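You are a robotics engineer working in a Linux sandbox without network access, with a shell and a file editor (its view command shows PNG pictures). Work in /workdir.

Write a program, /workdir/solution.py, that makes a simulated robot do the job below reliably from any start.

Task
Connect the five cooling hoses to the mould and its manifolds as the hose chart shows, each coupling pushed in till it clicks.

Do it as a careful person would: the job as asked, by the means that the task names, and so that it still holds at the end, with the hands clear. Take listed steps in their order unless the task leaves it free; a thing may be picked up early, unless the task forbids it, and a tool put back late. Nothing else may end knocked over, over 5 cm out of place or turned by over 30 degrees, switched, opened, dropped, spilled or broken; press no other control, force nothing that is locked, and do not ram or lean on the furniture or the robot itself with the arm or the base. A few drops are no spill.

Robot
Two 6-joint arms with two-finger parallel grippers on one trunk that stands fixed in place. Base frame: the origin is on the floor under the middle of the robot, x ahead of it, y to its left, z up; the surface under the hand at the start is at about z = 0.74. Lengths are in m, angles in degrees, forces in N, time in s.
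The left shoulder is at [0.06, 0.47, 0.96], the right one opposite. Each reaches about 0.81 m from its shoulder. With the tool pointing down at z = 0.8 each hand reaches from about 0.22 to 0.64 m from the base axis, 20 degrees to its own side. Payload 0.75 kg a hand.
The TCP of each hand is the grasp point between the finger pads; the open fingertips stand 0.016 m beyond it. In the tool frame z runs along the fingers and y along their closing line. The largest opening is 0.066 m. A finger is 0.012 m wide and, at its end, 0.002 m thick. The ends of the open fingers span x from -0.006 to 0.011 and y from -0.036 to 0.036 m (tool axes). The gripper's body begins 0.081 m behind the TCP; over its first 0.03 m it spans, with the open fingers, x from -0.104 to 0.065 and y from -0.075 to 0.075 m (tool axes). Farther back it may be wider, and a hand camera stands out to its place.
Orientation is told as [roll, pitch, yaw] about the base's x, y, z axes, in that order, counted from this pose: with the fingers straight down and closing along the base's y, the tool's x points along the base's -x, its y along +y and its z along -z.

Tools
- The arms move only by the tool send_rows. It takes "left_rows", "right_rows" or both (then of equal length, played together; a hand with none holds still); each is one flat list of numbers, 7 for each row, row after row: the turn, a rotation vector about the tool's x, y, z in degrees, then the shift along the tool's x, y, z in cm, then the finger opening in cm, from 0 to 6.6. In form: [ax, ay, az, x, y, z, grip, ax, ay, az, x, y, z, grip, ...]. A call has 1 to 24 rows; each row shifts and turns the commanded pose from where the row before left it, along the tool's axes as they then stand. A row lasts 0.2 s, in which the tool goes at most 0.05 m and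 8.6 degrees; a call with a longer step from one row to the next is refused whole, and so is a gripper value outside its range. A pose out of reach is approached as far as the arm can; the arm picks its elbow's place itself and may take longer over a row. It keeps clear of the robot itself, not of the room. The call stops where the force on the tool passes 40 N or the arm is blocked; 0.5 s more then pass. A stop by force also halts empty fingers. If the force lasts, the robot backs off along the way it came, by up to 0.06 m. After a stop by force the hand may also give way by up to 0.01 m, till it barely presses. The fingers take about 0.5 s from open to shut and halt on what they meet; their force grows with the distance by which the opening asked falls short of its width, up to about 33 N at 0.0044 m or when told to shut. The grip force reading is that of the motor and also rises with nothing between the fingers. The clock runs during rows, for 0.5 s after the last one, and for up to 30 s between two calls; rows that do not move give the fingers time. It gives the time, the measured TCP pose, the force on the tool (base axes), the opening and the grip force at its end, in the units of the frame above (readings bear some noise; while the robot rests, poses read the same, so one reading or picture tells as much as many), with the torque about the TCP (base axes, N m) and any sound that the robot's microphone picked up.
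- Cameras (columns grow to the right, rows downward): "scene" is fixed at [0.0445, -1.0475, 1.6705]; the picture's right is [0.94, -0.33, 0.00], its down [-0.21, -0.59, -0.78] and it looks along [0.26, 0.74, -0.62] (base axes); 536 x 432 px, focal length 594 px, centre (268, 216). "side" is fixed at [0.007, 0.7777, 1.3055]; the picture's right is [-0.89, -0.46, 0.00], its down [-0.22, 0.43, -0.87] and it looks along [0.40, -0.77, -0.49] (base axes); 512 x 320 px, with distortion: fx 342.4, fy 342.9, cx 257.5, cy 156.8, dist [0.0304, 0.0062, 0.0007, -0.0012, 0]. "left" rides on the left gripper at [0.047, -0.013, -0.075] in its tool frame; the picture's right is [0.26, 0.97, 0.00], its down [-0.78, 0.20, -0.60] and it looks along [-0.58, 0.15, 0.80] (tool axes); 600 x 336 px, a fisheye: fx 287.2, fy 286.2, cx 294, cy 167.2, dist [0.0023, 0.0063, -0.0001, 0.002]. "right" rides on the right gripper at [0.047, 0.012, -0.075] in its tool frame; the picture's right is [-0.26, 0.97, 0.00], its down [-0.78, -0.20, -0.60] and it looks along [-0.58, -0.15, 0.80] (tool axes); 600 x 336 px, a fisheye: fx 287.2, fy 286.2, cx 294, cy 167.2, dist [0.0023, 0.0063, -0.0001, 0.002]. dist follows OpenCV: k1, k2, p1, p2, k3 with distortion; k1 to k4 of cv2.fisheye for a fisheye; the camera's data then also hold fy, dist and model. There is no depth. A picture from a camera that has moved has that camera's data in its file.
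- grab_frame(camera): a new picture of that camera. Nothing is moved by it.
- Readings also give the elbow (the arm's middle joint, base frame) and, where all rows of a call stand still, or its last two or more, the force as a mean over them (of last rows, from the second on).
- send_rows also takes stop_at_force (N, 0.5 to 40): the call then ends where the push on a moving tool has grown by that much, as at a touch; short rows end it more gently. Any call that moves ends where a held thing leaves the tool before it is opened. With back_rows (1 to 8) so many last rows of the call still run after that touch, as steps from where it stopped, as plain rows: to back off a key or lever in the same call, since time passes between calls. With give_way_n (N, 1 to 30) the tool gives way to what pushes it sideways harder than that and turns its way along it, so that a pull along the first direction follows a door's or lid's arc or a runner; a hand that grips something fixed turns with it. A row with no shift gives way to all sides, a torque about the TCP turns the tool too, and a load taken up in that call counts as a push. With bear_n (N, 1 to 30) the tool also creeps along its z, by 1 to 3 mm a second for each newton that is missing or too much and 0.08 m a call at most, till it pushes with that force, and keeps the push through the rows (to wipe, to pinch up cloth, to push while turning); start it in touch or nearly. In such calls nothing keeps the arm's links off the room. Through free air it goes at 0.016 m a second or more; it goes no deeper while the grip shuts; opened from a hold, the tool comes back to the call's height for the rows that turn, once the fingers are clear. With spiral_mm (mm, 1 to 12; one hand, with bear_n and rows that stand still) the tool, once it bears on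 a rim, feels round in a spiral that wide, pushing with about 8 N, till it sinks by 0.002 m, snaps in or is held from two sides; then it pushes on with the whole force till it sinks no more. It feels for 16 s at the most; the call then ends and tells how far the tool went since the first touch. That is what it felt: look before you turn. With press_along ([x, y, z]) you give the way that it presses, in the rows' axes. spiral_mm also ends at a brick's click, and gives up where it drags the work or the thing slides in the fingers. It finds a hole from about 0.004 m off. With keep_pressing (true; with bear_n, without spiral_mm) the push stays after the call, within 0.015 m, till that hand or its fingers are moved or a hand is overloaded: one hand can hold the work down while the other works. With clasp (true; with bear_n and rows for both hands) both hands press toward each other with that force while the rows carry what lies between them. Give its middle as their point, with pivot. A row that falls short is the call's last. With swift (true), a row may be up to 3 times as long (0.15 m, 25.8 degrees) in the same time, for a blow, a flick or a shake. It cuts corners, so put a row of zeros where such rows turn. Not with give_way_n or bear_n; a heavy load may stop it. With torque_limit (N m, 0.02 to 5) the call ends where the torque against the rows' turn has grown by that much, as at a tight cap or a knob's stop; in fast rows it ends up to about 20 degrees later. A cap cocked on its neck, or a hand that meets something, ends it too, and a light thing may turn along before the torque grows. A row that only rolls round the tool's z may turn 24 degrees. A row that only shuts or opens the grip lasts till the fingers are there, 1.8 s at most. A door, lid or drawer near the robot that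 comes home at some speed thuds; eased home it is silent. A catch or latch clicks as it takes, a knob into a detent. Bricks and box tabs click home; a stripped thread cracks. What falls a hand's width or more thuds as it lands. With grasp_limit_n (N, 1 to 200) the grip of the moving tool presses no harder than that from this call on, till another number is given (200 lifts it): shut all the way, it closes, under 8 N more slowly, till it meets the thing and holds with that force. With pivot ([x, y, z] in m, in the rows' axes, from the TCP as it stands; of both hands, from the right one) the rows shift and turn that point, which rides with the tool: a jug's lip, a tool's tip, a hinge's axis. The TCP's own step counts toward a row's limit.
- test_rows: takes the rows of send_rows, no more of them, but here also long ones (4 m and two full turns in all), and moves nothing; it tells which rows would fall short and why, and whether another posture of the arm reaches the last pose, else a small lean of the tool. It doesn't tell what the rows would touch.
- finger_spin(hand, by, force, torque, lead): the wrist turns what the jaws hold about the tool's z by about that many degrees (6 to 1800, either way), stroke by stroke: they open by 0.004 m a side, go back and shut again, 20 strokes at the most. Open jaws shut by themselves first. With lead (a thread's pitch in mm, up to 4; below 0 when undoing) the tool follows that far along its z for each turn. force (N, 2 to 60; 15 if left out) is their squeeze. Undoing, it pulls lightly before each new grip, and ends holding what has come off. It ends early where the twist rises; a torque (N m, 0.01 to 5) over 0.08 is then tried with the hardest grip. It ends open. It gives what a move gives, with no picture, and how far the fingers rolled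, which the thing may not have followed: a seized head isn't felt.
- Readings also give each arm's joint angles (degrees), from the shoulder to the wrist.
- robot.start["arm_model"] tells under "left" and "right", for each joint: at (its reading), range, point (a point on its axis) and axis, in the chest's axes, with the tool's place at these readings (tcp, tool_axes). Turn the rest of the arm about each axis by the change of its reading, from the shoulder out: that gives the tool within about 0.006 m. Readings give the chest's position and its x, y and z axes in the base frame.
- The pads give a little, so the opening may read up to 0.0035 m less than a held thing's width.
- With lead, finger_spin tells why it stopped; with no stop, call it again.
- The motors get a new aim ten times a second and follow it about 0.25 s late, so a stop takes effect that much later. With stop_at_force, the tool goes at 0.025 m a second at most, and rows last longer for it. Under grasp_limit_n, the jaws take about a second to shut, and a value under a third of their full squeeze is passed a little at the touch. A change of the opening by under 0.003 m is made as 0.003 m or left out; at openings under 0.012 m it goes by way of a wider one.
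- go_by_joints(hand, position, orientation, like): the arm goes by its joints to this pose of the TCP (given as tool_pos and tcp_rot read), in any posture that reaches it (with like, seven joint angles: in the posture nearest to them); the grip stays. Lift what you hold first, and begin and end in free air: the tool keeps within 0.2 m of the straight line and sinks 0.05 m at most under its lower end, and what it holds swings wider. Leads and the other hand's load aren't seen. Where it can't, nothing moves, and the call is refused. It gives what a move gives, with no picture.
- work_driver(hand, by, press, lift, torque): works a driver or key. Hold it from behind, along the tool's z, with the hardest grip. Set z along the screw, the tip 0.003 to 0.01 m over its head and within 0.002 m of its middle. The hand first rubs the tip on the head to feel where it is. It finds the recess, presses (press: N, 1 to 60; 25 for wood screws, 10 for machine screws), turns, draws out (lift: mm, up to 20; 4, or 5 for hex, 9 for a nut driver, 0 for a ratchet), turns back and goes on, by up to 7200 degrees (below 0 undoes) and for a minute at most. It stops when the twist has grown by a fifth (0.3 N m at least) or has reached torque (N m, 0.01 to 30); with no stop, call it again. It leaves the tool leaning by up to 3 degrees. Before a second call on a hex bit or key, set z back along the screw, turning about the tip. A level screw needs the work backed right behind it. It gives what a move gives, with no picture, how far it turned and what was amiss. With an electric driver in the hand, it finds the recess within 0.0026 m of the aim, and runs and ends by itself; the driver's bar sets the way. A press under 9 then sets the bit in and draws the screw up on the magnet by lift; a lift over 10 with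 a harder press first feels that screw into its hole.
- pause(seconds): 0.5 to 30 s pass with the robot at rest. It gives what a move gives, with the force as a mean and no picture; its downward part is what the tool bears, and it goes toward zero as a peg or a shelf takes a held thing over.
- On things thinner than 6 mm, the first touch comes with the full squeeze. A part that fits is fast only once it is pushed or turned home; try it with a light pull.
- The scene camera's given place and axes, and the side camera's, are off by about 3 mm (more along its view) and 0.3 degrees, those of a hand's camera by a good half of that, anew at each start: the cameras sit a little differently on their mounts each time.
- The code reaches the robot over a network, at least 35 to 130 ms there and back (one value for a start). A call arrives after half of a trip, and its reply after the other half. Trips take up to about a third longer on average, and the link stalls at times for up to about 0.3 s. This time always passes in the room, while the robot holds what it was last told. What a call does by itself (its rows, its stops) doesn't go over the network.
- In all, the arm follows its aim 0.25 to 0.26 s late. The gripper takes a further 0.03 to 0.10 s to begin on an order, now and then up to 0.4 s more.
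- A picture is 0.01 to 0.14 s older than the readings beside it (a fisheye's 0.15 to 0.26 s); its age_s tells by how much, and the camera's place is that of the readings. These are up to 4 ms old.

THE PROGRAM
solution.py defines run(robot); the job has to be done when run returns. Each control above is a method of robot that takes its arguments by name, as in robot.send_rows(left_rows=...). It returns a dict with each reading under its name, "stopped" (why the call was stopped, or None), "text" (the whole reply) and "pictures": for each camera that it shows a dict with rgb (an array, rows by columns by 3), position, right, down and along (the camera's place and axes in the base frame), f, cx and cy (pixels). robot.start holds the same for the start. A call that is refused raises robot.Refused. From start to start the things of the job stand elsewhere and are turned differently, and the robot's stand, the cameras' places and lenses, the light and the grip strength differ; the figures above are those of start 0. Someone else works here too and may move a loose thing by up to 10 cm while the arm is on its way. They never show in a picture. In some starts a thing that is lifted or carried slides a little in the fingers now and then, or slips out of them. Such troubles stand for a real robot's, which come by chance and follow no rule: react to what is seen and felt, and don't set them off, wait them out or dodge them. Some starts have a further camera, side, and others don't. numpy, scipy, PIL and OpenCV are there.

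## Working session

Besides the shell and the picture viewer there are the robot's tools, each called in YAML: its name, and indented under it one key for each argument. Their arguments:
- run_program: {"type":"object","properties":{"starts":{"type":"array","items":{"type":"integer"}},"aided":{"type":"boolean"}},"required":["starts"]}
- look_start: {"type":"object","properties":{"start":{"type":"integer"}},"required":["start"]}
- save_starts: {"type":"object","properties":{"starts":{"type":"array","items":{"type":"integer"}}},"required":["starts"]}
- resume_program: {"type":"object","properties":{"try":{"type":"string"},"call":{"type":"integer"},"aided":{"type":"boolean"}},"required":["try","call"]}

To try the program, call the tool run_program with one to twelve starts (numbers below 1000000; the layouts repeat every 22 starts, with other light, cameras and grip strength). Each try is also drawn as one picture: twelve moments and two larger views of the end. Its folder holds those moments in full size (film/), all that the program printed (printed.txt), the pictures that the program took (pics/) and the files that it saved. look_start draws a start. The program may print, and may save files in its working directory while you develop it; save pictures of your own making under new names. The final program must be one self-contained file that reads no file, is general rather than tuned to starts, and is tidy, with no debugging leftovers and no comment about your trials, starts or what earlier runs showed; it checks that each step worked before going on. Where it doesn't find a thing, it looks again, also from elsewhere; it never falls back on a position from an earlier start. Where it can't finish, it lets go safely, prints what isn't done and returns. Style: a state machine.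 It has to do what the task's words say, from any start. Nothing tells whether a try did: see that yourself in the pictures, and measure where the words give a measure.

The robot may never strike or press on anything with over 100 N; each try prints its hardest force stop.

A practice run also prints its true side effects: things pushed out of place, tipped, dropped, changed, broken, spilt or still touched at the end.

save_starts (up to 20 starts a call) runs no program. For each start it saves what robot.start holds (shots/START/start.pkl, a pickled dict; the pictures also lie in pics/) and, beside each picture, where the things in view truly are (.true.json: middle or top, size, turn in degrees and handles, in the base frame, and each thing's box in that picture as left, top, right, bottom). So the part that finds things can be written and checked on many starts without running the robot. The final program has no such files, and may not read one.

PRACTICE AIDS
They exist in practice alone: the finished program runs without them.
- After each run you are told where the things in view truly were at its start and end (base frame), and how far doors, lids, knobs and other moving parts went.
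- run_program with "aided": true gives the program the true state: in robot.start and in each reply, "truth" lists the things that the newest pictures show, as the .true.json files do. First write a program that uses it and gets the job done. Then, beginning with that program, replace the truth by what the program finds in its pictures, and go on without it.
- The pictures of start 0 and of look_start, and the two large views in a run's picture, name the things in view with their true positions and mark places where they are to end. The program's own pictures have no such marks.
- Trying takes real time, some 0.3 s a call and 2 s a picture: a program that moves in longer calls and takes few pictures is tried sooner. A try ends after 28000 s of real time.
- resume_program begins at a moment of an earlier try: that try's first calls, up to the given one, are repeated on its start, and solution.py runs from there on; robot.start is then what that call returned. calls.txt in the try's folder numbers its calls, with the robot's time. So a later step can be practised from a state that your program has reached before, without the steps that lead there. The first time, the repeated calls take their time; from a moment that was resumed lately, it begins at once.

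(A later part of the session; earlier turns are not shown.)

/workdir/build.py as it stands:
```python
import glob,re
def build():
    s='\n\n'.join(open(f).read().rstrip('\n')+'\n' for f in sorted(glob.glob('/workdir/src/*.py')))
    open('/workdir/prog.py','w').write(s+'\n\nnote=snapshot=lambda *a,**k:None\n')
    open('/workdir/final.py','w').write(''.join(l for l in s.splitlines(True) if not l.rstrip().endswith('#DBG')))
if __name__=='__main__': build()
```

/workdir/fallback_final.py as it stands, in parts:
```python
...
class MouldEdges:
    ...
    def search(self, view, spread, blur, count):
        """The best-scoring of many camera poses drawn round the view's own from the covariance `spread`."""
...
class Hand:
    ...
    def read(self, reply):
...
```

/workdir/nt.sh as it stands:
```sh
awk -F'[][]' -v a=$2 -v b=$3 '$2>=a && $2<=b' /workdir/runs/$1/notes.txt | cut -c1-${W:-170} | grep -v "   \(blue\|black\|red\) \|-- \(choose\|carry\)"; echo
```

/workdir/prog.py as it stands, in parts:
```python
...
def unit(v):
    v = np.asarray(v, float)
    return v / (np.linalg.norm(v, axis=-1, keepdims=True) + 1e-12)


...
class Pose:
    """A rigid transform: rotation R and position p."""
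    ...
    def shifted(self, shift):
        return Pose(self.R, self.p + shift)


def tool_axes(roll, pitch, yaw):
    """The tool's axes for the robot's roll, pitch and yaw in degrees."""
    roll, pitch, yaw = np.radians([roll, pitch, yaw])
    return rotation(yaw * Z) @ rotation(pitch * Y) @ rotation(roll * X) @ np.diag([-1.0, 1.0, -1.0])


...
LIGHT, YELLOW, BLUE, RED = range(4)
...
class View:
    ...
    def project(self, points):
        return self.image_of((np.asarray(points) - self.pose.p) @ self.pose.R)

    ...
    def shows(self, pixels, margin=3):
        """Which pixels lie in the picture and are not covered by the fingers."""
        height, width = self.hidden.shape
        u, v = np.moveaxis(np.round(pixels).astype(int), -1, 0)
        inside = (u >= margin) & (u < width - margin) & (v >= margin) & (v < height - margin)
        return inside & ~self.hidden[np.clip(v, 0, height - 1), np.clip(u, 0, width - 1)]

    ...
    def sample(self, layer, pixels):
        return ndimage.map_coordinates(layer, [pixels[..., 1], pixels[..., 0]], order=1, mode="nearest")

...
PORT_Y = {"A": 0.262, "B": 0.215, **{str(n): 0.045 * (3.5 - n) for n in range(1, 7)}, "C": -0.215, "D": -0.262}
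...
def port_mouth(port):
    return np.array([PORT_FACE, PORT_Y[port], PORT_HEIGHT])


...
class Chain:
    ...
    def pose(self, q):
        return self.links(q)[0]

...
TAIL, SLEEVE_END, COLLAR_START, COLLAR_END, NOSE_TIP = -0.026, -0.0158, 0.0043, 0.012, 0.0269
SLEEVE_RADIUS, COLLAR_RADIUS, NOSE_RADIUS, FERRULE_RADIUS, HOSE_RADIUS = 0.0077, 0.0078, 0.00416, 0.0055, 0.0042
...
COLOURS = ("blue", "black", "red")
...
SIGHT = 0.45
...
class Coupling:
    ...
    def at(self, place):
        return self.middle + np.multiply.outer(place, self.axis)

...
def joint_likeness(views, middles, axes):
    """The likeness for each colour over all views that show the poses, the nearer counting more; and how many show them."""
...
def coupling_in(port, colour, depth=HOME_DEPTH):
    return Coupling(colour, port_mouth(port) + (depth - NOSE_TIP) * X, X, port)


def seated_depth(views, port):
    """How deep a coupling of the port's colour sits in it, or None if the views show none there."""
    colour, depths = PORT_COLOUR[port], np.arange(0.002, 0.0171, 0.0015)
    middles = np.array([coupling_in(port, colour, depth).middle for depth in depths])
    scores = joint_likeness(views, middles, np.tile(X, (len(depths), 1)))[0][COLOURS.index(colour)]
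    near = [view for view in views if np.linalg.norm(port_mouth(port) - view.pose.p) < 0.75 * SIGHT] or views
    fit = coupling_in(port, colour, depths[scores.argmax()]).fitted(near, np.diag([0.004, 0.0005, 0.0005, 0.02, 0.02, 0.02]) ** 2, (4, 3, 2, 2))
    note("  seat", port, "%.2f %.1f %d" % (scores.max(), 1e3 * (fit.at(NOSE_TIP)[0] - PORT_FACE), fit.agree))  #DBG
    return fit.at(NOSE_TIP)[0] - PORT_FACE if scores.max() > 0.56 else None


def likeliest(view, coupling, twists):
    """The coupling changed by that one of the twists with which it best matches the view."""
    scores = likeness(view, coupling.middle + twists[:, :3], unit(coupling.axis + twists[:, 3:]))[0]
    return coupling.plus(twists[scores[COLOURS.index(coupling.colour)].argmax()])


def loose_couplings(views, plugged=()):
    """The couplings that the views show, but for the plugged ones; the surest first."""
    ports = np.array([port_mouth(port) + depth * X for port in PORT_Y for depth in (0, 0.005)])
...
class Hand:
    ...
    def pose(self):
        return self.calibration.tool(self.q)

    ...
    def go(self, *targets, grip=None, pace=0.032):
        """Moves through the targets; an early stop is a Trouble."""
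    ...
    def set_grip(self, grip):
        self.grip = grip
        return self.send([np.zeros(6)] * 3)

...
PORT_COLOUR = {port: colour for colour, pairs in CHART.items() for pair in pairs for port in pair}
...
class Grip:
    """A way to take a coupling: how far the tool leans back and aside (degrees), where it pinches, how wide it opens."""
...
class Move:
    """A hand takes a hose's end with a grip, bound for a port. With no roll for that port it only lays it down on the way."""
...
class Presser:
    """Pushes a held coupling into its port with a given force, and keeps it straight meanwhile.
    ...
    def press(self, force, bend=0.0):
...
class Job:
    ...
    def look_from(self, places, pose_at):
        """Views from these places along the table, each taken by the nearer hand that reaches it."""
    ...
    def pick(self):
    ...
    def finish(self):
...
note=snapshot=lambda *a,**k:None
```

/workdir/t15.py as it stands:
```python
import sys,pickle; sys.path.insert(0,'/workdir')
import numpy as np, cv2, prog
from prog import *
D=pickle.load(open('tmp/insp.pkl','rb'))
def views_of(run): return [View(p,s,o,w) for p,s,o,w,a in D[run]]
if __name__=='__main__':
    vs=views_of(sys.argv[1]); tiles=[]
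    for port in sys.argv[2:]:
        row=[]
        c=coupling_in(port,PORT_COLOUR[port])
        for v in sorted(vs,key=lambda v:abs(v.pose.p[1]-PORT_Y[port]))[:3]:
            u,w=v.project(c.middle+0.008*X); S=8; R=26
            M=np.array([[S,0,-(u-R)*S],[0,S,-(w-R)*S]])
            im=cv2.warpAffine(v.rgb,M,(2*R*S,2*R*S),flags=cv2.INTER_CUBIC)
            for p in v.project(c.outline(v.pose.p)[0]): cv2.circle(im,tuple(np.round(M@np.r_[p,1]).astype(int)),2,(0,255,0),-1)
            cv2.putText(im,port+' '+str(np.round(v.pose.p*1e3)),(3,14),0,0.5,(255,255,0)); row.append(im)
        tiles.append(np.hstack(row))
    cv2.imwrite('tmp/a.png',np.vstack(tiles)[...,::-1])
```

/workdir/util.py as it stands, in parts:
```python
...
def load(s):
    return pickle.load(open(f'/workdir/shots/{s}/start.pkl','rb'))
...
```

View /workdir/tmp/a.png

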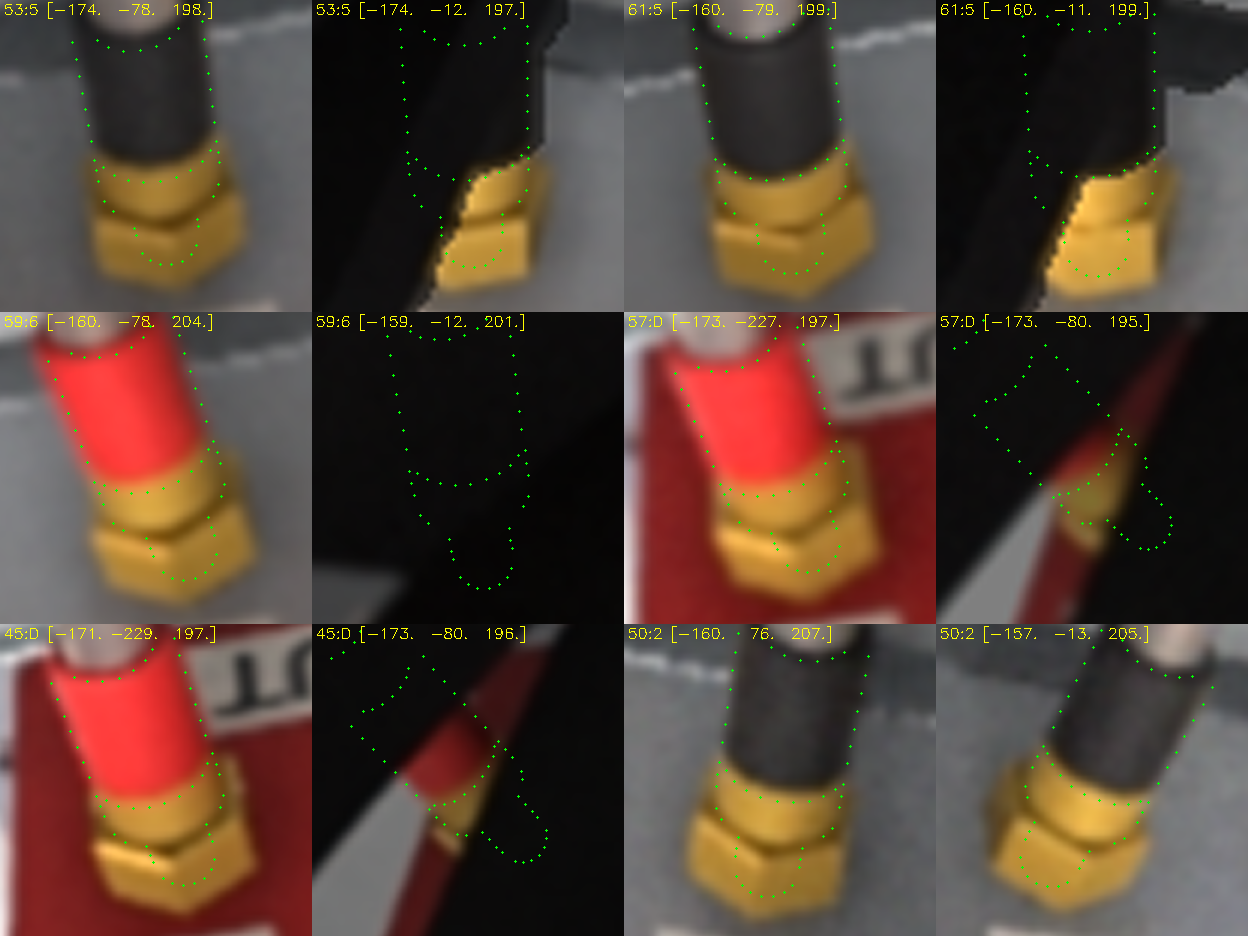

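```bash
cd /workdir && cat > t18.py <<'E'
import sys,glob,re
for item in sys.argv[1:]:
    st,port=item.split(':'); run=sorted(glob.glob('runs/0[12][09]_start'+st))[-1]
    L=open(run+'/notes.txt').read().splitlines(); cur=None; print('==',item)
    for i,l in enumerate(L):
        m=re.search(r'move \w+ \w+ \[.*?\] (\w) ',l)
        if m: cur=m.group(1)
        if 'snap' in l and cur==port: print('\n'.join(x[:110] for x in L[i-2:i+5]))
E
python3 t18.py 53:5 57:D 45:D 50:2 59:6 72:5
```

```text
== 53:5
[406]   press 16/3.6 [12.2 -1.3  0.3] [-25.  -11.4   2.1]   b0.4 [-0.6 -0.2]
[407]   press 17/3.6 [12.6 -0.7  0. ] [-23.3  -7.5   3.3]   b0.8 [-0.8 -0.2]
[408]   press 19/6.3 [16.4 -0.9  0.2] [-26.8 -15.5  -1.2] snap  b0.8 [-0.3  0.1]
[409]   press 9/0.0 [16.4 -0.6  0. ] [-22.3 -14.7   1.5]   b0.0 [-0.2 -0.3]
[410]   press 0/0.0 [16.   0.   0.2] [ 1.3  1.2 -1. ]   b0.0 [-0.4  0. ]
[411]   press -6/-0.0 [15.8  0.5  0.3] [17.4 13.  -4.1]   b0.0 [-0.2  0.4]
[412]   press 0/0.0 [15.7  0.   0.1] [-10.9 -14.1  -1.8]   b0.0 [ 0.2 -0.1]
== 57:D
[402]   press 22/0.0 [11.1  0.3  0.8] [-23.5   1.    7.8]   b0.4 [-0.1 -0.1]
[403]   press 24/0.0 [11.4  0.3  0.3] [-27.2   0.1   4.8]   b0.4 [ 0.3 -0.1]
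[404]   press 25/0.0 [15.1  0.1  0.1] [-24.3   1.9   1.5] snap  b0.8 [0.2 0.5]
[405]   press 12/0.0 [15.2  0.2 -0. ] [-19.7  -3.7   6.4]   b0.0 [-0.4 -0.2]
[406]   press 0/0.0 [14.9  0.2  0.5] [ 3.2  3.  -2.9]   b0.0 [-0.5 -0.2]
[407]   press -6/-0.0 [14.8  0.2  0.7] [18.5  7.1 -7.2]   b0.0 [-0.4 -0. ]
[408]   press 0/0.0 [14.8  0.3  0.6] [ 3.5  1.7 -3.5]   b0.0 [ 0.1 -0.1]
== 45:D
[63]   press 22/0.0 [11.8 -0.8  0.7] [-25.6  -2.    6.9]   b0.4 [0.  0.1]
[64]   press 23/0.0 [13.4 -0.7 -1. ] [-14.8   4.1   1.2]   b0.8 [-0.5  0.2]
[65]   press 25/0.0 [16.6 -0.8  0. ] [-24.1  -0.3  -1.4] snap  b0.8 [0.  0.7]
[66]   press 12/0.0 [17.  -0.5 -0.4] [-15.4  -1.9   3.1]   b0.0 [-0.4 -0.1]
[67]   press 0/0.0 [16.8  0.1 -0.3] [3.3 2.7 0.3]   b0.0 [-0.4 -0.1]
[68]   press -6/-0.0 [16.5  0.3 -0. ] [16.2  4.7 -4.5]   b0.0 [-0.1  0.1]
[69]   press 0/0.0 [16.7  0.1 -0.2] [5.7 4.6 0.2]   b0.0 [-0.2  0.2]
== 50:2
[142]   press 18/0.0 [11.2  0.3 -0.1] [-23.2   2.4   2.6]   b0.4 [ 0.3 -0.3]
[143]   press 19/0.0 [11.5  0.2 -0.1] [-26.9   4.6   2.5]   b0.8 [ 0.4 -0.3]
[144]   press 19/0.0 [15.6  0.3  0.3] [-29.5   7.4   2.1] snap  b1.2 [0.5 0.1]
[145]   press 9/0.0 [15.7  0.1 -0.2] [-23.1  10.2   4. ]   b0.0 [ 0.4 -0.7]
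[146]   press 0/0.0 [15.5  0.  -0.3] [ 1.6 -2.5  1.6]   b0.0 [ 0.5 -0.6]
[147]   press -6/-0.0 [15.2 -0.  -0.3] [12.3 -5.5 -1.2]   b0.0 [0.4 0.1]
[148]   press 0/0.0 [15.1 -0.1 -0.3] [-2.5  2.1  2.5]   b0.0 [0.4 0.1]
== 59:6
[471]   press 12/0.0 [ 8.7 -0.3  0. ] [-18.4  -7.5   0.9]   b0.0 [0.6 0.2]
[472]   press 16/0.0 [10.6 -0.1  0. ] [-26.7 -11.1   3.2]   b0.0 [-0.2 -0.1]
[473]   press 16/0.0 [14.3 -0.4  0.3] [-14.6   0.   -0.6] snap  b0.4 [-0.2  0.1]
[474]   press 8/0.0 [14.7  0.1  0.2] [-20.  -12.7   0.7]   b0.0 [ 0.  -0.2]
[475]   press 0/0.0 [14.4  0.4  0.1] [3.1 4.4 0.5]   b0.0 [-0.2 -0.1]
[476]   press -6/-0.0 [14.2  0.5  0.3] [15.1 10.4 -2.9]   b0.0 [-0.1  0.4]
[477]   press 0/0.0 [14.2  0.4  0.1] [-3.7 -4.3 -1.1]   b0.0 [ 0.3 -0.1]
== 72:5
[447]   press 18/6.8 [11.  -0.5  0.6] [-26.1  11.3   4.3]   b0.4 [ 0.5 -0.4]
[448]   press 19/6.8 [11.3 -0.7  0.4] [-27.1  13.7   5.5]   b0.8 [ 0.7 -0.4]
[449]   press 19/6.8 [15.2 -0.8  0.2] [-19.1   7.3   2. ] snap  b1.2 [0.6 0.2]
[450]   press 9/0.0 [15.3 -0.8 -0.1] [-24.   13.7   5.5]   b0.0 [ 0.1 -0.5]
[451]   press 0/0.0 [15.2 -0.9  0.1] [ 4.3 -7.3  2.4]   b0.0 [ 0.1 -0.5]
[452]   press -6/-0.0 [15.1 -0.9  0.3] [ 6.7  1.7 -1.1]   b0.0 [0.3 0.1]
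[453]   press 0/0.0 [15.1 -0.8  0.1] [-0.2  0.3 -1.2]   b0.0 [-0.2 -0.1]
```

```bash
cd /workdir && python3 - <<'E'
import re
p='src/e_coupling.py'; s=open(p).read()
a=s.index('def seated_depth'); b=s.index('def likeliest')
s=s[:a]+'''def seated_depth(views, port):
    """How deep a coupling of the port's colour sits in it, going by where its sleeve meets its collar; None if none shows there."""
    outside, depths = coupling_in(port, PORT_COLOUR[port], 0.0), np.arange(0.001, 0.0171, 0.00025)
    shifts, angles = depths[:, None] * X, np.radians(np.arange(-45, 46, 15))[:, None]
    scores = joint_likeness(views, outside.middle + shifts, np.tile(X, (len(depths), 1)))[0][COLOURS.index(outside.colour)]
    steps = scores.copy()
    for view in views:
        sight = view.pose.p - outside.middle
        if np.linalg.norm(sight) < SIGHT:
            front = unit(sight * (0, 1, 1))
            ring = outside.at(COLLAR_START) + SLEEVE_RADIUS * (np.cos(angles) * front + np.sin(angles) * np.cross(X, front))
            layer = -view.channels[RED] if outside.colour == "red" else view.channels[YELLOW]
            sleeve, collar = (view.project(ring + shifts[:, None] + step * X) for step in (-0.001, 0.001))
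            steps += (view.sample(layer, collar) - view.sample(layer, sleeve)) @ (view.shows(sleeve) & view.shows(collar)).all(0)
    note("  seat", port, "%.2f %.1f %.0f" % (scores.max(), 1e3 * depths[steps.argmax()], steps.max()))  #DBG
    return depths[steps.argmax()] if scores.max() > 0.56 else None


'''+s[b:]
open(p,'w').write(s)
E
python3 build.py; cat > t16.py <<'E'
from t15 import *
A=[]
for run in D:
    vs=views_of(run); r=[seated_depth(vs,p) or 0 for p in PORT_Y]; A.append([x*1e3 for x in r])
    print(run[4:],' '.join('%.1f'%(d*1e3) for d in r))
A=np.array(A); print(A.mean(0).round(2),A.std(0).round(2))
E
python3 t16.py
cat > solution.py <<'E'
import sys; sys.path.insert(0,'/workdir')
import harness, prog, numpy as np
from prog import *
def script(job):
    def measure(port):
        views=job.look_from((PORT_Y[port],),lambda hand,y: Pose(tool_axes(0,-5,0),[-0.12,y,0.13]))
        return seated_depth(views,port)
    for port,col,hi in (('B','blue',0),('D','red',1)):
        d=measure(port)
        for fs in ((8,0),(8,14,7,0),(8,14,20,10,0),(-6,0),(-9,0)):
            end=coupling_in(port,col,d)
            job.hand=hand=job.hands[hi]
            job.move=Move(0,None,end,port,hand,Grip(25,0,-0.006,0.028),0)
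            job.pick()
            p=Presser(hand,job.held,port_mouth(port),0)
            for f in fs: p.press(f)
            hand.set_grip(0.028); hand.go(hand.pose.shifted(0.05*Z),pace=0.02)
            d=measure(port)
    job.finish()
def run(robot): harness.run(robot,resume=('020_start45',732),script=script)
E
```

```text
start47 14.8 14.5 14.8 14.5 14.2 15.0 14.2 14.8 14.2 14.8
start48 15.0 15.0 14.8 14.8 15.2 14.0 14.5 15.0 14.8 14.8
start50 15.2 14.8 15.0 13.5 15.0 15.0 14.5 14.8 14.8 14.8
start51 15.0 14.8 15.0 14.2 14.8 14.2 14.5 14.2 14.8 14.8
start52 15.2 14.8 15.0 14.8 13.8 14.5 13.8 14.8 14.5 15.2
start56 14.5 14.8 15.2 14.5 14.5 14.0 14.2 14.0 14.5 14.8
start58 15.5 15.0 15.2 14.2 15.0 15.0 14.5 14.5 15.0 14.8
start59 14.5 15.0 14.8 14.0 15.0 14.5 14.0 13.0 14.2 14.8
start60 15.0 14.5 14.2 15.0 14.2 14.8 14.5 14.5 14.5 15.0
start61 15.2 15.0 15.0 14.5 14.8 14.2 15.0 14.2 14.8 15.0
start63 14.5 15.0 15.2 14.5 15.0 15.0 14.5 14.2 13.8 14.8
start44 15.2 14.8 14.5 14.2 15.0 14.8 14.8 14.5 14.8 14.8
start45 14.8 12.2 14.0 14.5 15.0 14.8 15.0 14.8 15.2 13.5
start46 15.2 14.8 15.0 14.5 15.0 14.8 15.0 14.8 14.2 14.8
start49 15.2 15.0 14.0 14.8 13.8 14.8 14.5 14.5 14.8 15.0
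start53 15.0 14.8 15.0 14.5 14.8 14.5 12.5 14.5 14.5 14.8
start54 14.5 14.2 15.0 14.0 15.0 14.5 14.8 14.8 14.8 13.8
start55 15.0 14.5 14.8 14.5 14.8 14.5 14.5 14.8 14.8 15.0
start57 15.0 15.0 14.8 14.2 14.8 14.5 14.8 14.2 14.8 13.0
start64 15.2 14.8 15.0 14.0 14.5 14.5 13.5 14.5 14.8 14.5
start65 15.0 14.8 14.0 14.5 14.5 14.0 14.2 14.8 14.2 14.8
start72 15.0 14.8 15.0 13.5 15.0 14.8 13.3 14.2 14.0 14.5
start84 14.8 15.0 14.5 14.2 15.0 14.8 13.8 13.8 14.8 15.0
[14.98 14.67 14.77 14.35 14.72 14.58 14.29 14.43 14.58 14.63] [0.28 0.55 0.38 0.36 0.39 0.31 0.59 0.42 0.32 0.51]
```

resume_program:
  try: "020_start45"
  call: 732

```text
start 45: the program ran to its end; ended at 1220 s after 157 calls; force stops 0; side effects: none; picture: runs/024_start45/film.png
truly, at the start (base frame, m): blue hose middle [0.266, 0.319, 0.747]; blue coupling middle [0.383, 0.334, 0.748], turned -115.0 degrees; blue coupling middle [0.358, 0.234, 0.749], turned -105.0 degrees; blue hose middle [0.369, 0.228, 0.745]; blue coupling middle [0.481, 0.288, 0.748], turned -88.0 degrees; blue coupling middle [0.481, 0.169, 0.748], turned -92.0 degrees; black hose middle [0.344, 0.054, 0.746]; black coupling middle [0.471, 0.113, 0.748], turned -114.0 degrees; black coupling middle [0.421, 0.003, 0.748], turned -114.0 degrees; red hose middle [0.257, -0.054, 0.748]; red coupling middle [0.347, 0.037, 0.749], turned -70.0 degrees; red coupling middle [0.377, -0.072, 0.748], turned -70.0 degrees; red hose middle [0.402, -0.301, 0.745]; red coupling middle [0.528, -0.316, 0.748], turned -125.0 degrees; red coupling middle [0.458, -0.414, 0.748], turned -125.0 degrees
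truly, at the end (base frame, m): blue hose middle [0.408, 0.169, 0.777]; blue coupling middle [0.513, 0.266, 0.79], turned -91.0 degrees; blue coupling middle [0.513, 0.073, 0.79], turned -90.0 degrees; blue hose middle [0.405, 0.238, 0.77]; blue coupling middle [0.513, 0.312, 0.79], turned -91.0 degrees; blue coupling middle [0.513, 0.163, 0.789], turned -90.0 degrees; black hose middle [0.421, 0.008, 0.776]; black coupling middle [0.513, 0.118, 0.79], turned -90.0 degrees; black coupling middle [0.513, -0.017, 0.79], turned -90.0 degrees; red hose middle [0.406, -0.136, 0.768]; red coupling middle [0.513, -0.062, 0.79], turned -90.0 degrees; red coupling middle [0.513, -0.211, 0.789], turned -91.0 degrees; red hose middle [0.408, -0.068, 0.776]; red coupling middle [0.513, 0.028, 0.79], turned -90.0 degrees; red coupling middle [0.513, -0.165, 0.79], turned -90.0 degrees
[889] All five hoses are connected.
real 77 s
```

```bash
cd /workdir && grep -v "seen\|down\|taken\|shut" runs/024_start45/notes.txt | cut -c1-110
```

```text
[735]   seat B 0.66 12.5 385
[744]   press 8/0.0 [13.9 -0.4 -1.7] [-17.3   5.1   2.1]   b0.0 [0.8 0. ]
[745]   press 0/0.0 [14.1 -0.2 -1.8] [ 2.2 -1.3  0.9]   b0.0 [0.5 0.1]
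[749]   seat B 0.68 12.2 356
[758]   press 8/0.0 [12.9 -0.9 -0.5] [-16.    5.9   1.5]   b0.0 [-0.   1.2]
[759]   press 14/0.0 [13.6 -0.6 -0.7] [-19.2   5.3   1.8]   b0.0 [0.2 1. ]
[760]   press 7/0.0 [13.8 -0.4 -0.8] [-11.3   5.    3.2]   b0.0 [0.1 0.3]
[761]   press 0/0.0 [13.7 -0.4 -0.9] [ 0.1 -1.1  0.9]   b0.0 [0.1 0.2]
[765]   seat B 0.70 13.5 340
[774]   press 8/0.0 [14.8 -0.2 -1.5] [-12.4   3.2   2.2]   b0.0 [-0.9 -1.4]
[775]   press 14/0.0 [15.6 -0.4 -1.2] [-18.3   4.1   2.5]   b0.0 [-0.1 -1. ]
[776]   press 20/0.0 [16.8 -0.6 -0.3] [-21.3   1.8   3.2]   b0.0 [-0.1 -0.5]
[777]   press 10/0.0 [16.9 -0.3 -0.2] [-19.4   4.9   4.7]   b0.0 [ 0.1 -0.3]
[778]   press 0/0.0 [16.7 -0.   0. ] [ 1.9 -1.4  3.5]   b0.0 [0.2 0.1]
[782]   seat B 0.74 14.8 339
[791]   press -6/-0.0 [15.2  0.3 -1.7] [11.4 -2.1 -7.6]   b0.0 [ 0.2 -2.1]
[792]   press 0/0.0 [15.3  0.2 -1.6] [ 2.9 -2.3 -0.2]   b0.0 [ 0.2 -1.5]
[796]   seat B 0.74 14.5 360
[805]   press -9/-0.0 [13.9 -1.1 -1.3] [12.7 -2.4 -7.1]   b0.0 [-3.7 -2.2]
[806]   press 0/0.0 [13.9 -0.9 -0.8] [ 3.1 -1.5 -0.9]   b0.0 [-2.6 -1.7]
[810]   seat B 0.73 14.5 351
[812]   seat D 0.69 13.3 217
[821]   press 8/0.0 [14.6  0.  -1.2] [-13.5  -4.5   3.6]   b0.0 [-0.7 -1.5]
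[822]   press 0/0.0 [14.5  0.2 -1.1] [2.5 2.4 3.4]   b0.0 [-0.9 -1. ]
[826]   seat D 0.69 13.5 236
[835]   press 8/0.0 [13.8  0.  -0.7] [-17.7  -6.4   3.5]   b0.0 [-1.6 -2.8]
[836]   press 14/0.0 [15.1 -0.3 -0.9] [-15.3   1.4   5.9]   b0.0 [-1.7 -2.4]
[837]   press 7/0.0 [15.8 -0.1 -1. ] [-9.8  0.7  6.4]   b0.0 [-1.3 -1.4]
[838]   press 0/0.0 [15.1  0.2 -0.7] [3.2 3.6 3. ]   b0.0 [-0.6 -0.5]
[842]   seat D 0.69 13.5 230
[851]   press 8/0.0 [15.6 -0.4 -1.5] [-13.6  -3.3   3.2]   b0.0 [-0.7 -0.2]
[852]   press 14/0.0 [15.9 -0.6 -1.5] [-17.6  -0.7   1.4]   b0.0 [-0.8 -0.3]
[853]   press 20/0.0 [16.2 -0.5 -1.6] [-26.6  -2.4   3.2]   b0.0 [-0.2 -0.5]
[854]   press 10/0.0 [16.5 -0.3 -1.5] [-11.5   2.1   4.6]   b0.0 [-0.6 -0.1]
[855]   press 0/0.0 [16.2  0.2 -1.5] [2.6 2.5 4.8]   b0.0 [-0.1 -0.1]
[859]   seat D 0.70 14.2 220
[868]   press -6/-0.0 [14.9 -0.1 -0.3] [12.4  4.7 -4.9]   b0.0 [-1.5  0.9]
[869]   press 0/0.0 [14.9 -0.1 -0.5] [-1.1 -1.1 -0.7]   b0.0 [-0.9  0.5]
[873]   seat D 0.69 14.0 209
[882]   press -9/-0.0 [15.7  0.6 -1.4] [17.2  4.1 -4. ]   b0.0 [-0.9 -0.1]
[883]   press 0/0.0 [15.8  0.4 -1.6] [ 0.3  0.4 -0.2]   b0.0 [-0.6 -0.1]
[887]   seat D 0.69 14.0 232
[889] PRINT All five hoses are connected.
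```

```bash
cd /workdir && cp final.py solution.py; ./nt.sh 020_start45 480 570 | grep -v "press\|tip\|held"; ./nt.sh 020_start49 448 490 | grep -v press; ./nt.sh 020_start57 525 630 | grep -v press; python3 - <<'E'
import pickle
L=pickle.load(open('/workdir/runs/020_start45/log.pkl','rb'))
print([k for k in L[2][2]], L[2][0]); print(L[2][2]['text'][:600])
E
```

```text
[497] loose red(-77,-463,8|-35|0.92) red(-7,-365,7|-35|0.91) blu(-49,244,9|12|0.71)
[497] plan 5.19 red(-7,-365)>4 blu(-49,244)>A red(-77,-463)>C
[497] move right red [  -6.9 -365.5    8. ] 4 {'lean': 0, 'roll': 0, 'place': -0.006, 'opening': 0.034} roll None cost 2.44 [ -70. -325.    8.]
[497] -- pick
[500]   seen [ 1.2 -0.5 -0.1] 44 0.72 1.00 0
[502]   seen [ 0.3  0.  -0.1] 41 0.64 0.99 0
[503]   down [-1.  -0.5 12.7] [ 0.3 -0.1  3.8]
[504]   down [-2.1 -0.9  2.4] [-5.  -0.9  3.7]
[505]   down [-2.  -0.8 -1. ] [-12.   -3.1   5.1]
[506]   shut 0.0144 [-0.9 -0.2 -1. ]
[506]   taken [-3.1  0.   9.4] [-1.    -0.    -0.006]
[506] -- lay_down
[509] -- let_go
[511] -- survey
[534] loose red(-81,-463,9|-13|0.91) red(-73,-327,9|1|0.87) blu(-49,244,9|11|0.70)
[534] plan 4.62 red(-73,-327)>4 blu(-49,244)>A red(-81,-463)>C
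[534] move right red [ -72.7 -326.6    8. ] 4 {'lean': 17, 'roll': 0, 'place': -0.006, 'opening': 0.034} roll 24 cost 1.90 None
[534] -- pick
[537]   seen [2.4 0.3 0.2] 40 0.68 0.99 0
[539]   seen [0.4 0.  0.3] 29 0.47 0.88 0
[540]   down [-2.  -1.5 11.4] [-6.3 -4.   4.6]
[541]   down [-0.3 -0.1  4.6] [-5.3 -4.1  4.2]
[542]   down [0.2 0.3 0.8] [-6.8 -5.2  6.6]
[543]   shut 0.0144 [0.4 2.1 0.7]
[543]   taken [-2.  -0.  12.8] [-0.958 -0.     0.286]
[544] -- aim
[555] -- push
[570] -- let_go

[450] loose bla(-54,169,8|-20|0.85) bla(-90,51,9|-21|0.78)
[450] plan 3.46 bla(-90,51)>5 bla(-54,169)>2
[450] move right black [-89.6  51.1   8. ] 5 {'lean': 25, 'roll': 8, 'place': -0.006, 'opening': 0.034} roll 0 cost 2.89 None
[450] -- pick
[454]   seen [ 2.1 -0.8 -0.4] 41 0.72 0.97 65
[456]   seen [ 0.1 -0.3 -0.3] 33 0.55 0.96 61
[457]   down [ 5.9 -3.1 15.4] [ -6.8 -12.3   8.4]
[458]   down [ 8.4 -1.7 11.7] [-0.4 -3.3 10.5]
[459]   down [10.3 -0.3 10.1] [-2.9 -8.6 20.1]
[460] PRINT Setback: something keeps the fingers from the coupling
[460] -- recover
[460] -- let_go
[462] -- survey
[472] loose bla(-95,59,9|-20|0.88) bla(-54,169,8|-18|0.86)
[472] plan 3.17 bla(-95,59)>5 bla(-54,169)>2
[472] move right black [-94.8  59.1   8. ] 5 {'lean': 17, 'roll': 8, 'place': -0.01, 'opening': 0.0235} roll 0 cost 2.60 None
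[472] -- pick
[476]   seen [ 1.4 -0.8 -0.6] 38 0.64 0.96 80
[478]   seen [ 0.   0.1 -0.4] 38 0.61 0.96 42
[479]   down [ 3.5 -4.  11.6] [-1.7 -3.   4.7]
[480]   down [ 2.4 -4.8  2.1] [ -9.  -13.9   5.6]
[481]   down [ 2.5 -4.6  2.2] [ -7.5 -12.2   7.5]
[482]   shut 0.0144 [ 2.5 -3.2  1.5]
[482]   taken [-2.4  0.  14.2] [-0.953  0.     0.302]
[483] -- aim
[484]   held [-5.8 -0.2 14.7] [-0.945 -0.005  0.326] 25.3 SLID
[485]   tip [-22.2  -3.3  -1.8] [ 1.    -0.008 -0.006]
[486]   tip [-15.4  -1.7   0.4]
[487]   held [-5.5 -0.4 14.1] [-0.941 -0.006  0.338] 24.5 
[488]   tip [-9.6 -0.6  0.5]
[489]   tip [-6.  -0.1 -0.1]
[490]   held [-5.5 -0.3 14.1] [-0.944 -0.007  0.331] 25.5 

[525] -- aim
[526]   held [-0.2 -0.2 12.4] [-0.905 -0.01   0.426] 19.6 
[527]   tip [-28.5   4.   -4.7] [ 1.     0.008 -0.006]
[528]   tip [-25.4  -1.5   3.6] [ 1.     0.006 -0.003]
[529]   tip [-15.5  -1.4  -0.2]
[530]   held [-0.8 -0.2 13. ] [-0.911 -0.008  0.412] 18.9 
[531]   tip [-10.1  -0.7  -0.5]
[532]   tip [-6.5 -0.8 -0.3]
[533]   held [-0.7 -0.1 12.8] [-0.909 -0.007  0.417] 19.3 
[534]   tip [-4.  -1.1 -1. ]
[535]   tip [-19.2  -4.4   6. ] [ 1.    -0.005 -0.003]
[536]   tip [-17.9  -1.6   0. ] [ 1.    -0.01  -0.003]
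[537]   tip [-15.5  -2.    0.2]
[538]   held [-0.7 -0.2 12.7] [-0.91  -0.007  0.415] 18.9 
[539]   tip [-10.8  -0.9  -0.6]
[540]   tip [-7.  -0.8 -0.5]
[541]   held [-0.8 -0.2 13. ] [-0.91  -0.     0.416] 17.8 
[542]   tip [-4.1 -1.1 -1.4]
[543]   tip [-18.1  -3.    1.8] [ 1.    -0.017 -0.002]
[544]   tip [-15.2  -1.2   0. ]
[545]   held [-0.9 -0.2 12.9] [-0.913 -0.003  0.408] 19.9 
[546]   tip [-11.1  -1.5  -0.2]
[547]   tip [-6.7 -1.6 -1.1]
[548]   held [-0.9 -0.2 13.3] [-0.911  0.003  0.413] 18.6 
[549]   tip [-4.9 -1.5 -1.6]
[550]   tip [-18.9  -1.3   2.5] [ 1.    -0.007 -0.002]
[551]   tip [-15.3  -0.1   1.4]
[552]   held [-0.9 -0.1 13.4] [-0.911 -0.003  0.412] 18.2 
[553]   tip [-11.2  -0.3   0.6]
[554]   tip [-7.1 -0.9 -1.3]
[555]   held [-0.7 -0.1 12.8] [-0.91   0.003  0.414] 19.4 
[556]   tip [-5.6 -0.9 -1.4]
[556] PRINT Setback: the coupling cannot be brought before its port
[556] -- recover
[556] -- lay_down
[558]   held [-0.8 -0.3 13.1] [-0.91  -0.004  0.415] 11.7 
[559] -- let_go
[561] -- survey
[570] loose red(-99,-201,8|-34|0.75)
[570] plan 0.75 red(-99,-201)>C
[570] move right red [ -99.3 -201.4    8. ] C {'lean': 25, 'roll': 0, 'place': -0.006, 'opening': 0.0235} roll 0 cost 0.69 None
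[570] -- pick
[573]   seen [ 0.8 -1.   0.1] 26 0.49 1.00 0
[575]   seen [0.  0.2 0.5] 42 0.70 0.94 0
[576]   down [ 0.6 -3.6 12.9] [-5.4 -7.7  5.3]
[577]   down [ 3.1 -1.8  8.1] [-7.2 -8.5 12.3]
[579]   shut 0.0144 [ 3.4 -1.5  8.7]
[579]   taken [ 4.7 -0.  19.5] [-0.9   -0.     0.437]
[579] -- lay_down
[581]   held [ 4.4 -0.2 18.1] [-0.911  0.018  0.411] 27.0 
[582] -- let_go
[584] -- survey
[592] loose red(-123,-230,8|-42|0.71)
[592] plan 2.53 red(-123,-230)>C
[592] move right red [-122.6 -229.9    8. ] C {'lean': 25, 'roll': 0, 'place': -0.006, 'opening': 0.034} roll 0 cost 2.45 None
[592] -- pick
[595]   seen [ 0.8 -1.  -0.1] 17 0.32 0.70 0
[597]   seen [-0.2 -0.4  0. ] 24 0.40 0.79 0
[598]   down [ 0.1 -4.3 11.3] [-3.9 -6.   5.5]
[599]   down [ 1.3 -3.7  4.6] [-4.8 -7.4  6.8]
[600]   down [ 3.4 -1.7  3.1] [-4.9 -8.6 11. ]
[601]   shut 0.0192 [ 5.1 -0.2  3.3]
[601] PRINT Setback: the fingers did not close on one coupling
[601] -- recover
[601] -- let_go
[603] -- survey
[611] loose red(-132,-241,8|-51|0.86)
[611] plan 1.89 red(-132,-241)>C
[611] move right red [-132.4 -241.4    8. ] C {'lean': 9, 'roll': 0, 'place': -0.002, 'opening': 0.0235} roll 0 cost 1.79 None
[611] -- pick
[614]   seen [-0.4 -1.5 -0.2] 25 0.42 0.96 0
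[616]   seen [ 0.8 -1.2 -0.3] 17 0.27 0.91 0
[617]   down [-1.8 -1.3 11.2] [-1.5 -1.5  3.4]
[618]   down [-3.8 -2.5  2.2] [-4.4 -3.9  3.7]
[619]   down [-3.1 -2.2  0.7] [-10.5  -9.3   7.4]
[620]   shut 0.015 [-1.9 -0.9  0.5]
[620]   taken [ 0.9  0.  11.4] [-0.987  0.     0.159]
[621] -- aim
[622]   held [4.3 0.1 7.7] [-0.954 -0.006  0.301] 19.7 SLID
[623]   tip [-26.6   0.2  -4. ] [ 1.     0.004 -0.007]
[624]   tip [-16.5  -0.   -2.9]
[625]   held [4.4 0.2 7. ] [-0.955 -0.012  0.296] 18.1 
[626]   tip [-6.3 -3.9  0. ]
[627]   tip [-4.9 -2.8  0. ]
[628]   held [4.1 0.1 7.6] [-0.957 -0.006  0.289] 14.3 
[629]   tip [-3.9 -2.4  0.2]
[630]   tip [-20.9  -0.1  -0.1] [ 1.    -0.008 -0.001]

['stopped', 'text', 't', 'left_tool_pos', 'left_tcp_rot', 'left_ft_force', 'left_torque', 'left_opening', 'left_grasp_force', 'left_joint angles', 'left_elbow', 'right_tool_pos', 'right_tcp_rot', 'right_ft_force', 'right_torque', 'right_opening', 'right_grasp_force', 'right_joint angles', 'right_elbow', "left joints allow a turn about the tool's z of", 'chest position', 'chest axes', 'pictures'] send_rows
t: 8.1
left_tool_pos: [0.3609, 0.2482, 0.8864]
left_tcp_rot: [0.3, -4.6, -23.2]
left_ft_force: [0.1, -0.7, 4.0]
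left_torque: [0.03, 0.18, 0.09]
left_opening: 0.0659
left_grasp_force: 0.1
left_joint angles: [37.1, 9.0, 0.0, 113.6, -1.8, 53.1, 14.9]
left_elbow: [0.144, 0.406, 1.2471]
right_tool_pos: [0.2236, -0.1423, 0.9394]
right_tcp_rot: [2.4, 5.3, -1.0]
right_ft_force: [4.5, 8.7, -0.9]
right_torque: [-0.22, 0.07, 0.05]
right_opening: 0.0659
right_grasp_force: 0.0
right_joint angles: [60.3, 5.8, 0.0, 106.6, 6.3, 68.1, 59.0]
right_elbow: [0.1051, -0.3919, 1.2519]
left joints allow a turn about 
```

```bash
cd /workdir && python3 - <<'E'
import glob,re,numpy as np
for run in sorted(glob.glob('runs/019_*')+glob.glob('runs/020_*')+glob.glob('runs/018_*')):
    try: L=open(run+'/notes.txt').read().splitlines()
    except: continue
    for i,l in enumerate(L):
        if ' down ' in l and ' down ' not in L[i-1]:
            g=[]
            for m in L[i:i+3]:
                if ' down ' in m:
                    v=[float(x) for x in re.findall(r'-?\d+\.?\d*',m[m.index('down'):])]; g.append((v[2],v[5]))
            if max(f for _,f in g)>10: print(run[5:],l[:6],g,[m[5:60] for m in L[i:i+5] if 'shut' in m or 'Setback' in m])
E
```

```text
019_start48 [39]   [(12.7, 4.3), (4.3, 4.6), (2.2, 10.7)] ['  shut 0.0144 [1.8 3.3 2.3]']
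019_start50 [245]  [(11.4, 5.5), (5.5, 6.4), (0.6, 10.7)] ['   shut 0.0145 [-2.1 -4.8  0.5]']
019_start50 [521]  [(19.0, 14.8), (19.3, 31.0)] ['   shut 0.0 [ 5.5  1.2 19.6]', ' PRINT Setback: the fingers did not close on one coupli']
019_start50 [543]  [(14.5, 7.9), (13.6, 21.0)] ['   shut 0.0 [ 4.8  1.6 15.5]', ' PRINT Setback: the fingers did not close on one coupli']
019_start50 [565]  [(19.1, 13.5), (18.9, 27.4)] ['   shut 0.0 [ 4.8  1.2 18.6]', ' PRINT Setback: the fingers did not close on one coupli']
019_start50 [633]  [(11.6, 3.6), (5.0, 5.5), (3.8, 15.8)] ['   shut 0.0148 [ 0.7 -4.7  3.9]']
019_start51 [314]  [(12.9, 4.0), (3.6, 4.1), (0.7, 10.1)] ['   shut 0.0145 [-1.7 -0.6  0.7]']
019_start51 [504]  [(11.1, 4.2), (3.4, 4.7), (1.7, 11.3)] ['   shut 0.0145 [0.7 1.3 1.5]']
019_start52 [370]  [(13.2, 6.3), (8.5, 10.3), (4.6, 17.2)] ['   shut 0.0144 [ 4.2 -4.1  4.8]']
019_start56 [310]  [(12.0, 3.3), (5.2, 3.8), (0.4, 12.1)] ['   shut 0.0146 [-0.9 -0.6  0.7]']
019_start58 [254]  [(10.0, 3.1), (3.6, 4.4), (-0.1, 11.5)] ['   shut 0.0143 [-3.2 -6.7  0. ]']
019_start58 [408]  [(11.8, 3.7), (4.6, 3.2), (3.5, 10.7)] ['   shut 0.0143 [1.7 1.5 2.4]']
019_start58 [454]  [(10.8, 4.2), (4.1, 3.6), (1.7, 11.9)] ['   shut 0.0143 [-1.1 -0.4  1.9]']
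019_start59 [89]   [(11.9, 4.2), (4.1, 3.9), (2.0, 12.0)] ['  shut 0.0145 [ 0.3 -3.5  1.8]']
019_start59 [611]  [(12.1, 7.6), (7.4, 10.4), (3.5, 13.7)] ['   shut 0.0146 [-1.5  3.7  3.1]']
019_start60 [207]  [(13.2, 5.2), (4.0, 4.0), (1.3, 10.8)] ['   shut 0.0144 [ 1.7 -2.1  1.2]']
019_start62 [494]  [(14.4, 6.4), (9.5, 11.0), (6.6, 14.8)] ['   shut 0.0146 [ 4.4 -4.9  5.8]']
019_start63 [146]  [(11.8, 4.4), (3.5, 4.3), (1.6, 10.9)] ['   shut 0.0144 [ 0.8 -2.6  1.4]']
019_start63 [258]  [(10.6, 6.2), (4.0, 6.2), (1.0, 10.4)] ['   shut 0.0144 [-1.1  1.7  0.9]']
019_start63 [462]  [(13.4, 3.6), (3.6, 4.2), (0.2, 11.2)] ['   shut 0.0144 [-5.3 -6.8  0.2]']
020_start45 [156]  [(12.2, 5.3), (4.2, 4.9), (3.1, 21.3)] ['   shut 0.0148 [ 1.9 -1.2  3.8]']
020_start45 [209]  [(12.5, 4.9), (4.4, 3.2), (2.7, 14.8)] ['   shut 0.0144 [-0.2  0.1  2.8]']
020_start45 [383]  [(18.9, 19.9), (18.2, 7.0), (17.9, 6.6)] [' PRINT Setback: something keeps the fingers from the co']
020_start45 [596]  [(12.9, 6.4), (6.5, 9.0), (4.9, 19.2)] ['   shut 0.0148 [ 9.7 -4.   8. ]']
020_start45 [690]  [(13.0, 10.8), (5.6, 13.3), (2.6, 16.7)] ['   shut 0.0148 [3.5 5.8 0.7]']
020_start49 [457]  [(15.4, 8.4), (11.7, 10.5), (10.1, 20.1)] [' PRINT Setback: something keeps the fingers from the co']
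020_start49 [522]  [(12.0, 4.9), (8.5, 7.7), (4.4, 13.3)] ['   shut 0.0144 [ 2.5 -4.5  3.9]']
020_start53 [434]  [(14.9, 5.9), (9.2, 10.6), (4.4, 9.9)] ['   shut 0.0147 [3.1 4.6 2.3]']
020_start57 [520]  [(10.9, 3.9), (2.8, 4.2), (1.4, 10.5)] ['   shut 0.0147 [-1.5 -2.6  1.5]']
020_start57 [576]  [(12.9, 5.3), (8.1, 12.3)] ['   shut 0.0144 [ 3.4 -1.5  8.7]']
020_start57 [598]  [(11.3, 5.5), (4.6, 6.8), (3.1, 11.0)] ['   shut 0.0192 [ 5.1 -0.2  3.3]', ' PRINT Setback: the fingers did not close on one coupli']
020_start64 [38]   [(10.9, 4.0), (2.9, 3.7), (1.8, 10.1)] ['  shut 0.0145 [-2.9 -1.1  2.3]']
020_start64 [247]  [(10.4, 4.0), (3.8, 5.9), (1.5, 15.5)] ['   shut 0.0145 [ 1.4 -0.5  2.4]']
020_start64 [387]  [(13.4, 3.1), (3.1, 7.6), (2.9, 12.8)] ['   shut 0.0143 [-1.4 -0.4  2.5]']
020_start65 [549]  [(10.7, 3.9), (2.9, 4.3), (1.5, 11.9)] ['   shut 0.0146 [-3.2  2.2  1.9]']
020_start84 [498]  [(13.9, 6.7), (9.1, 10.2), (6.4, 14.4)] ['   shut 0.0143 [ 3.3 -5.9  6.1]']
```

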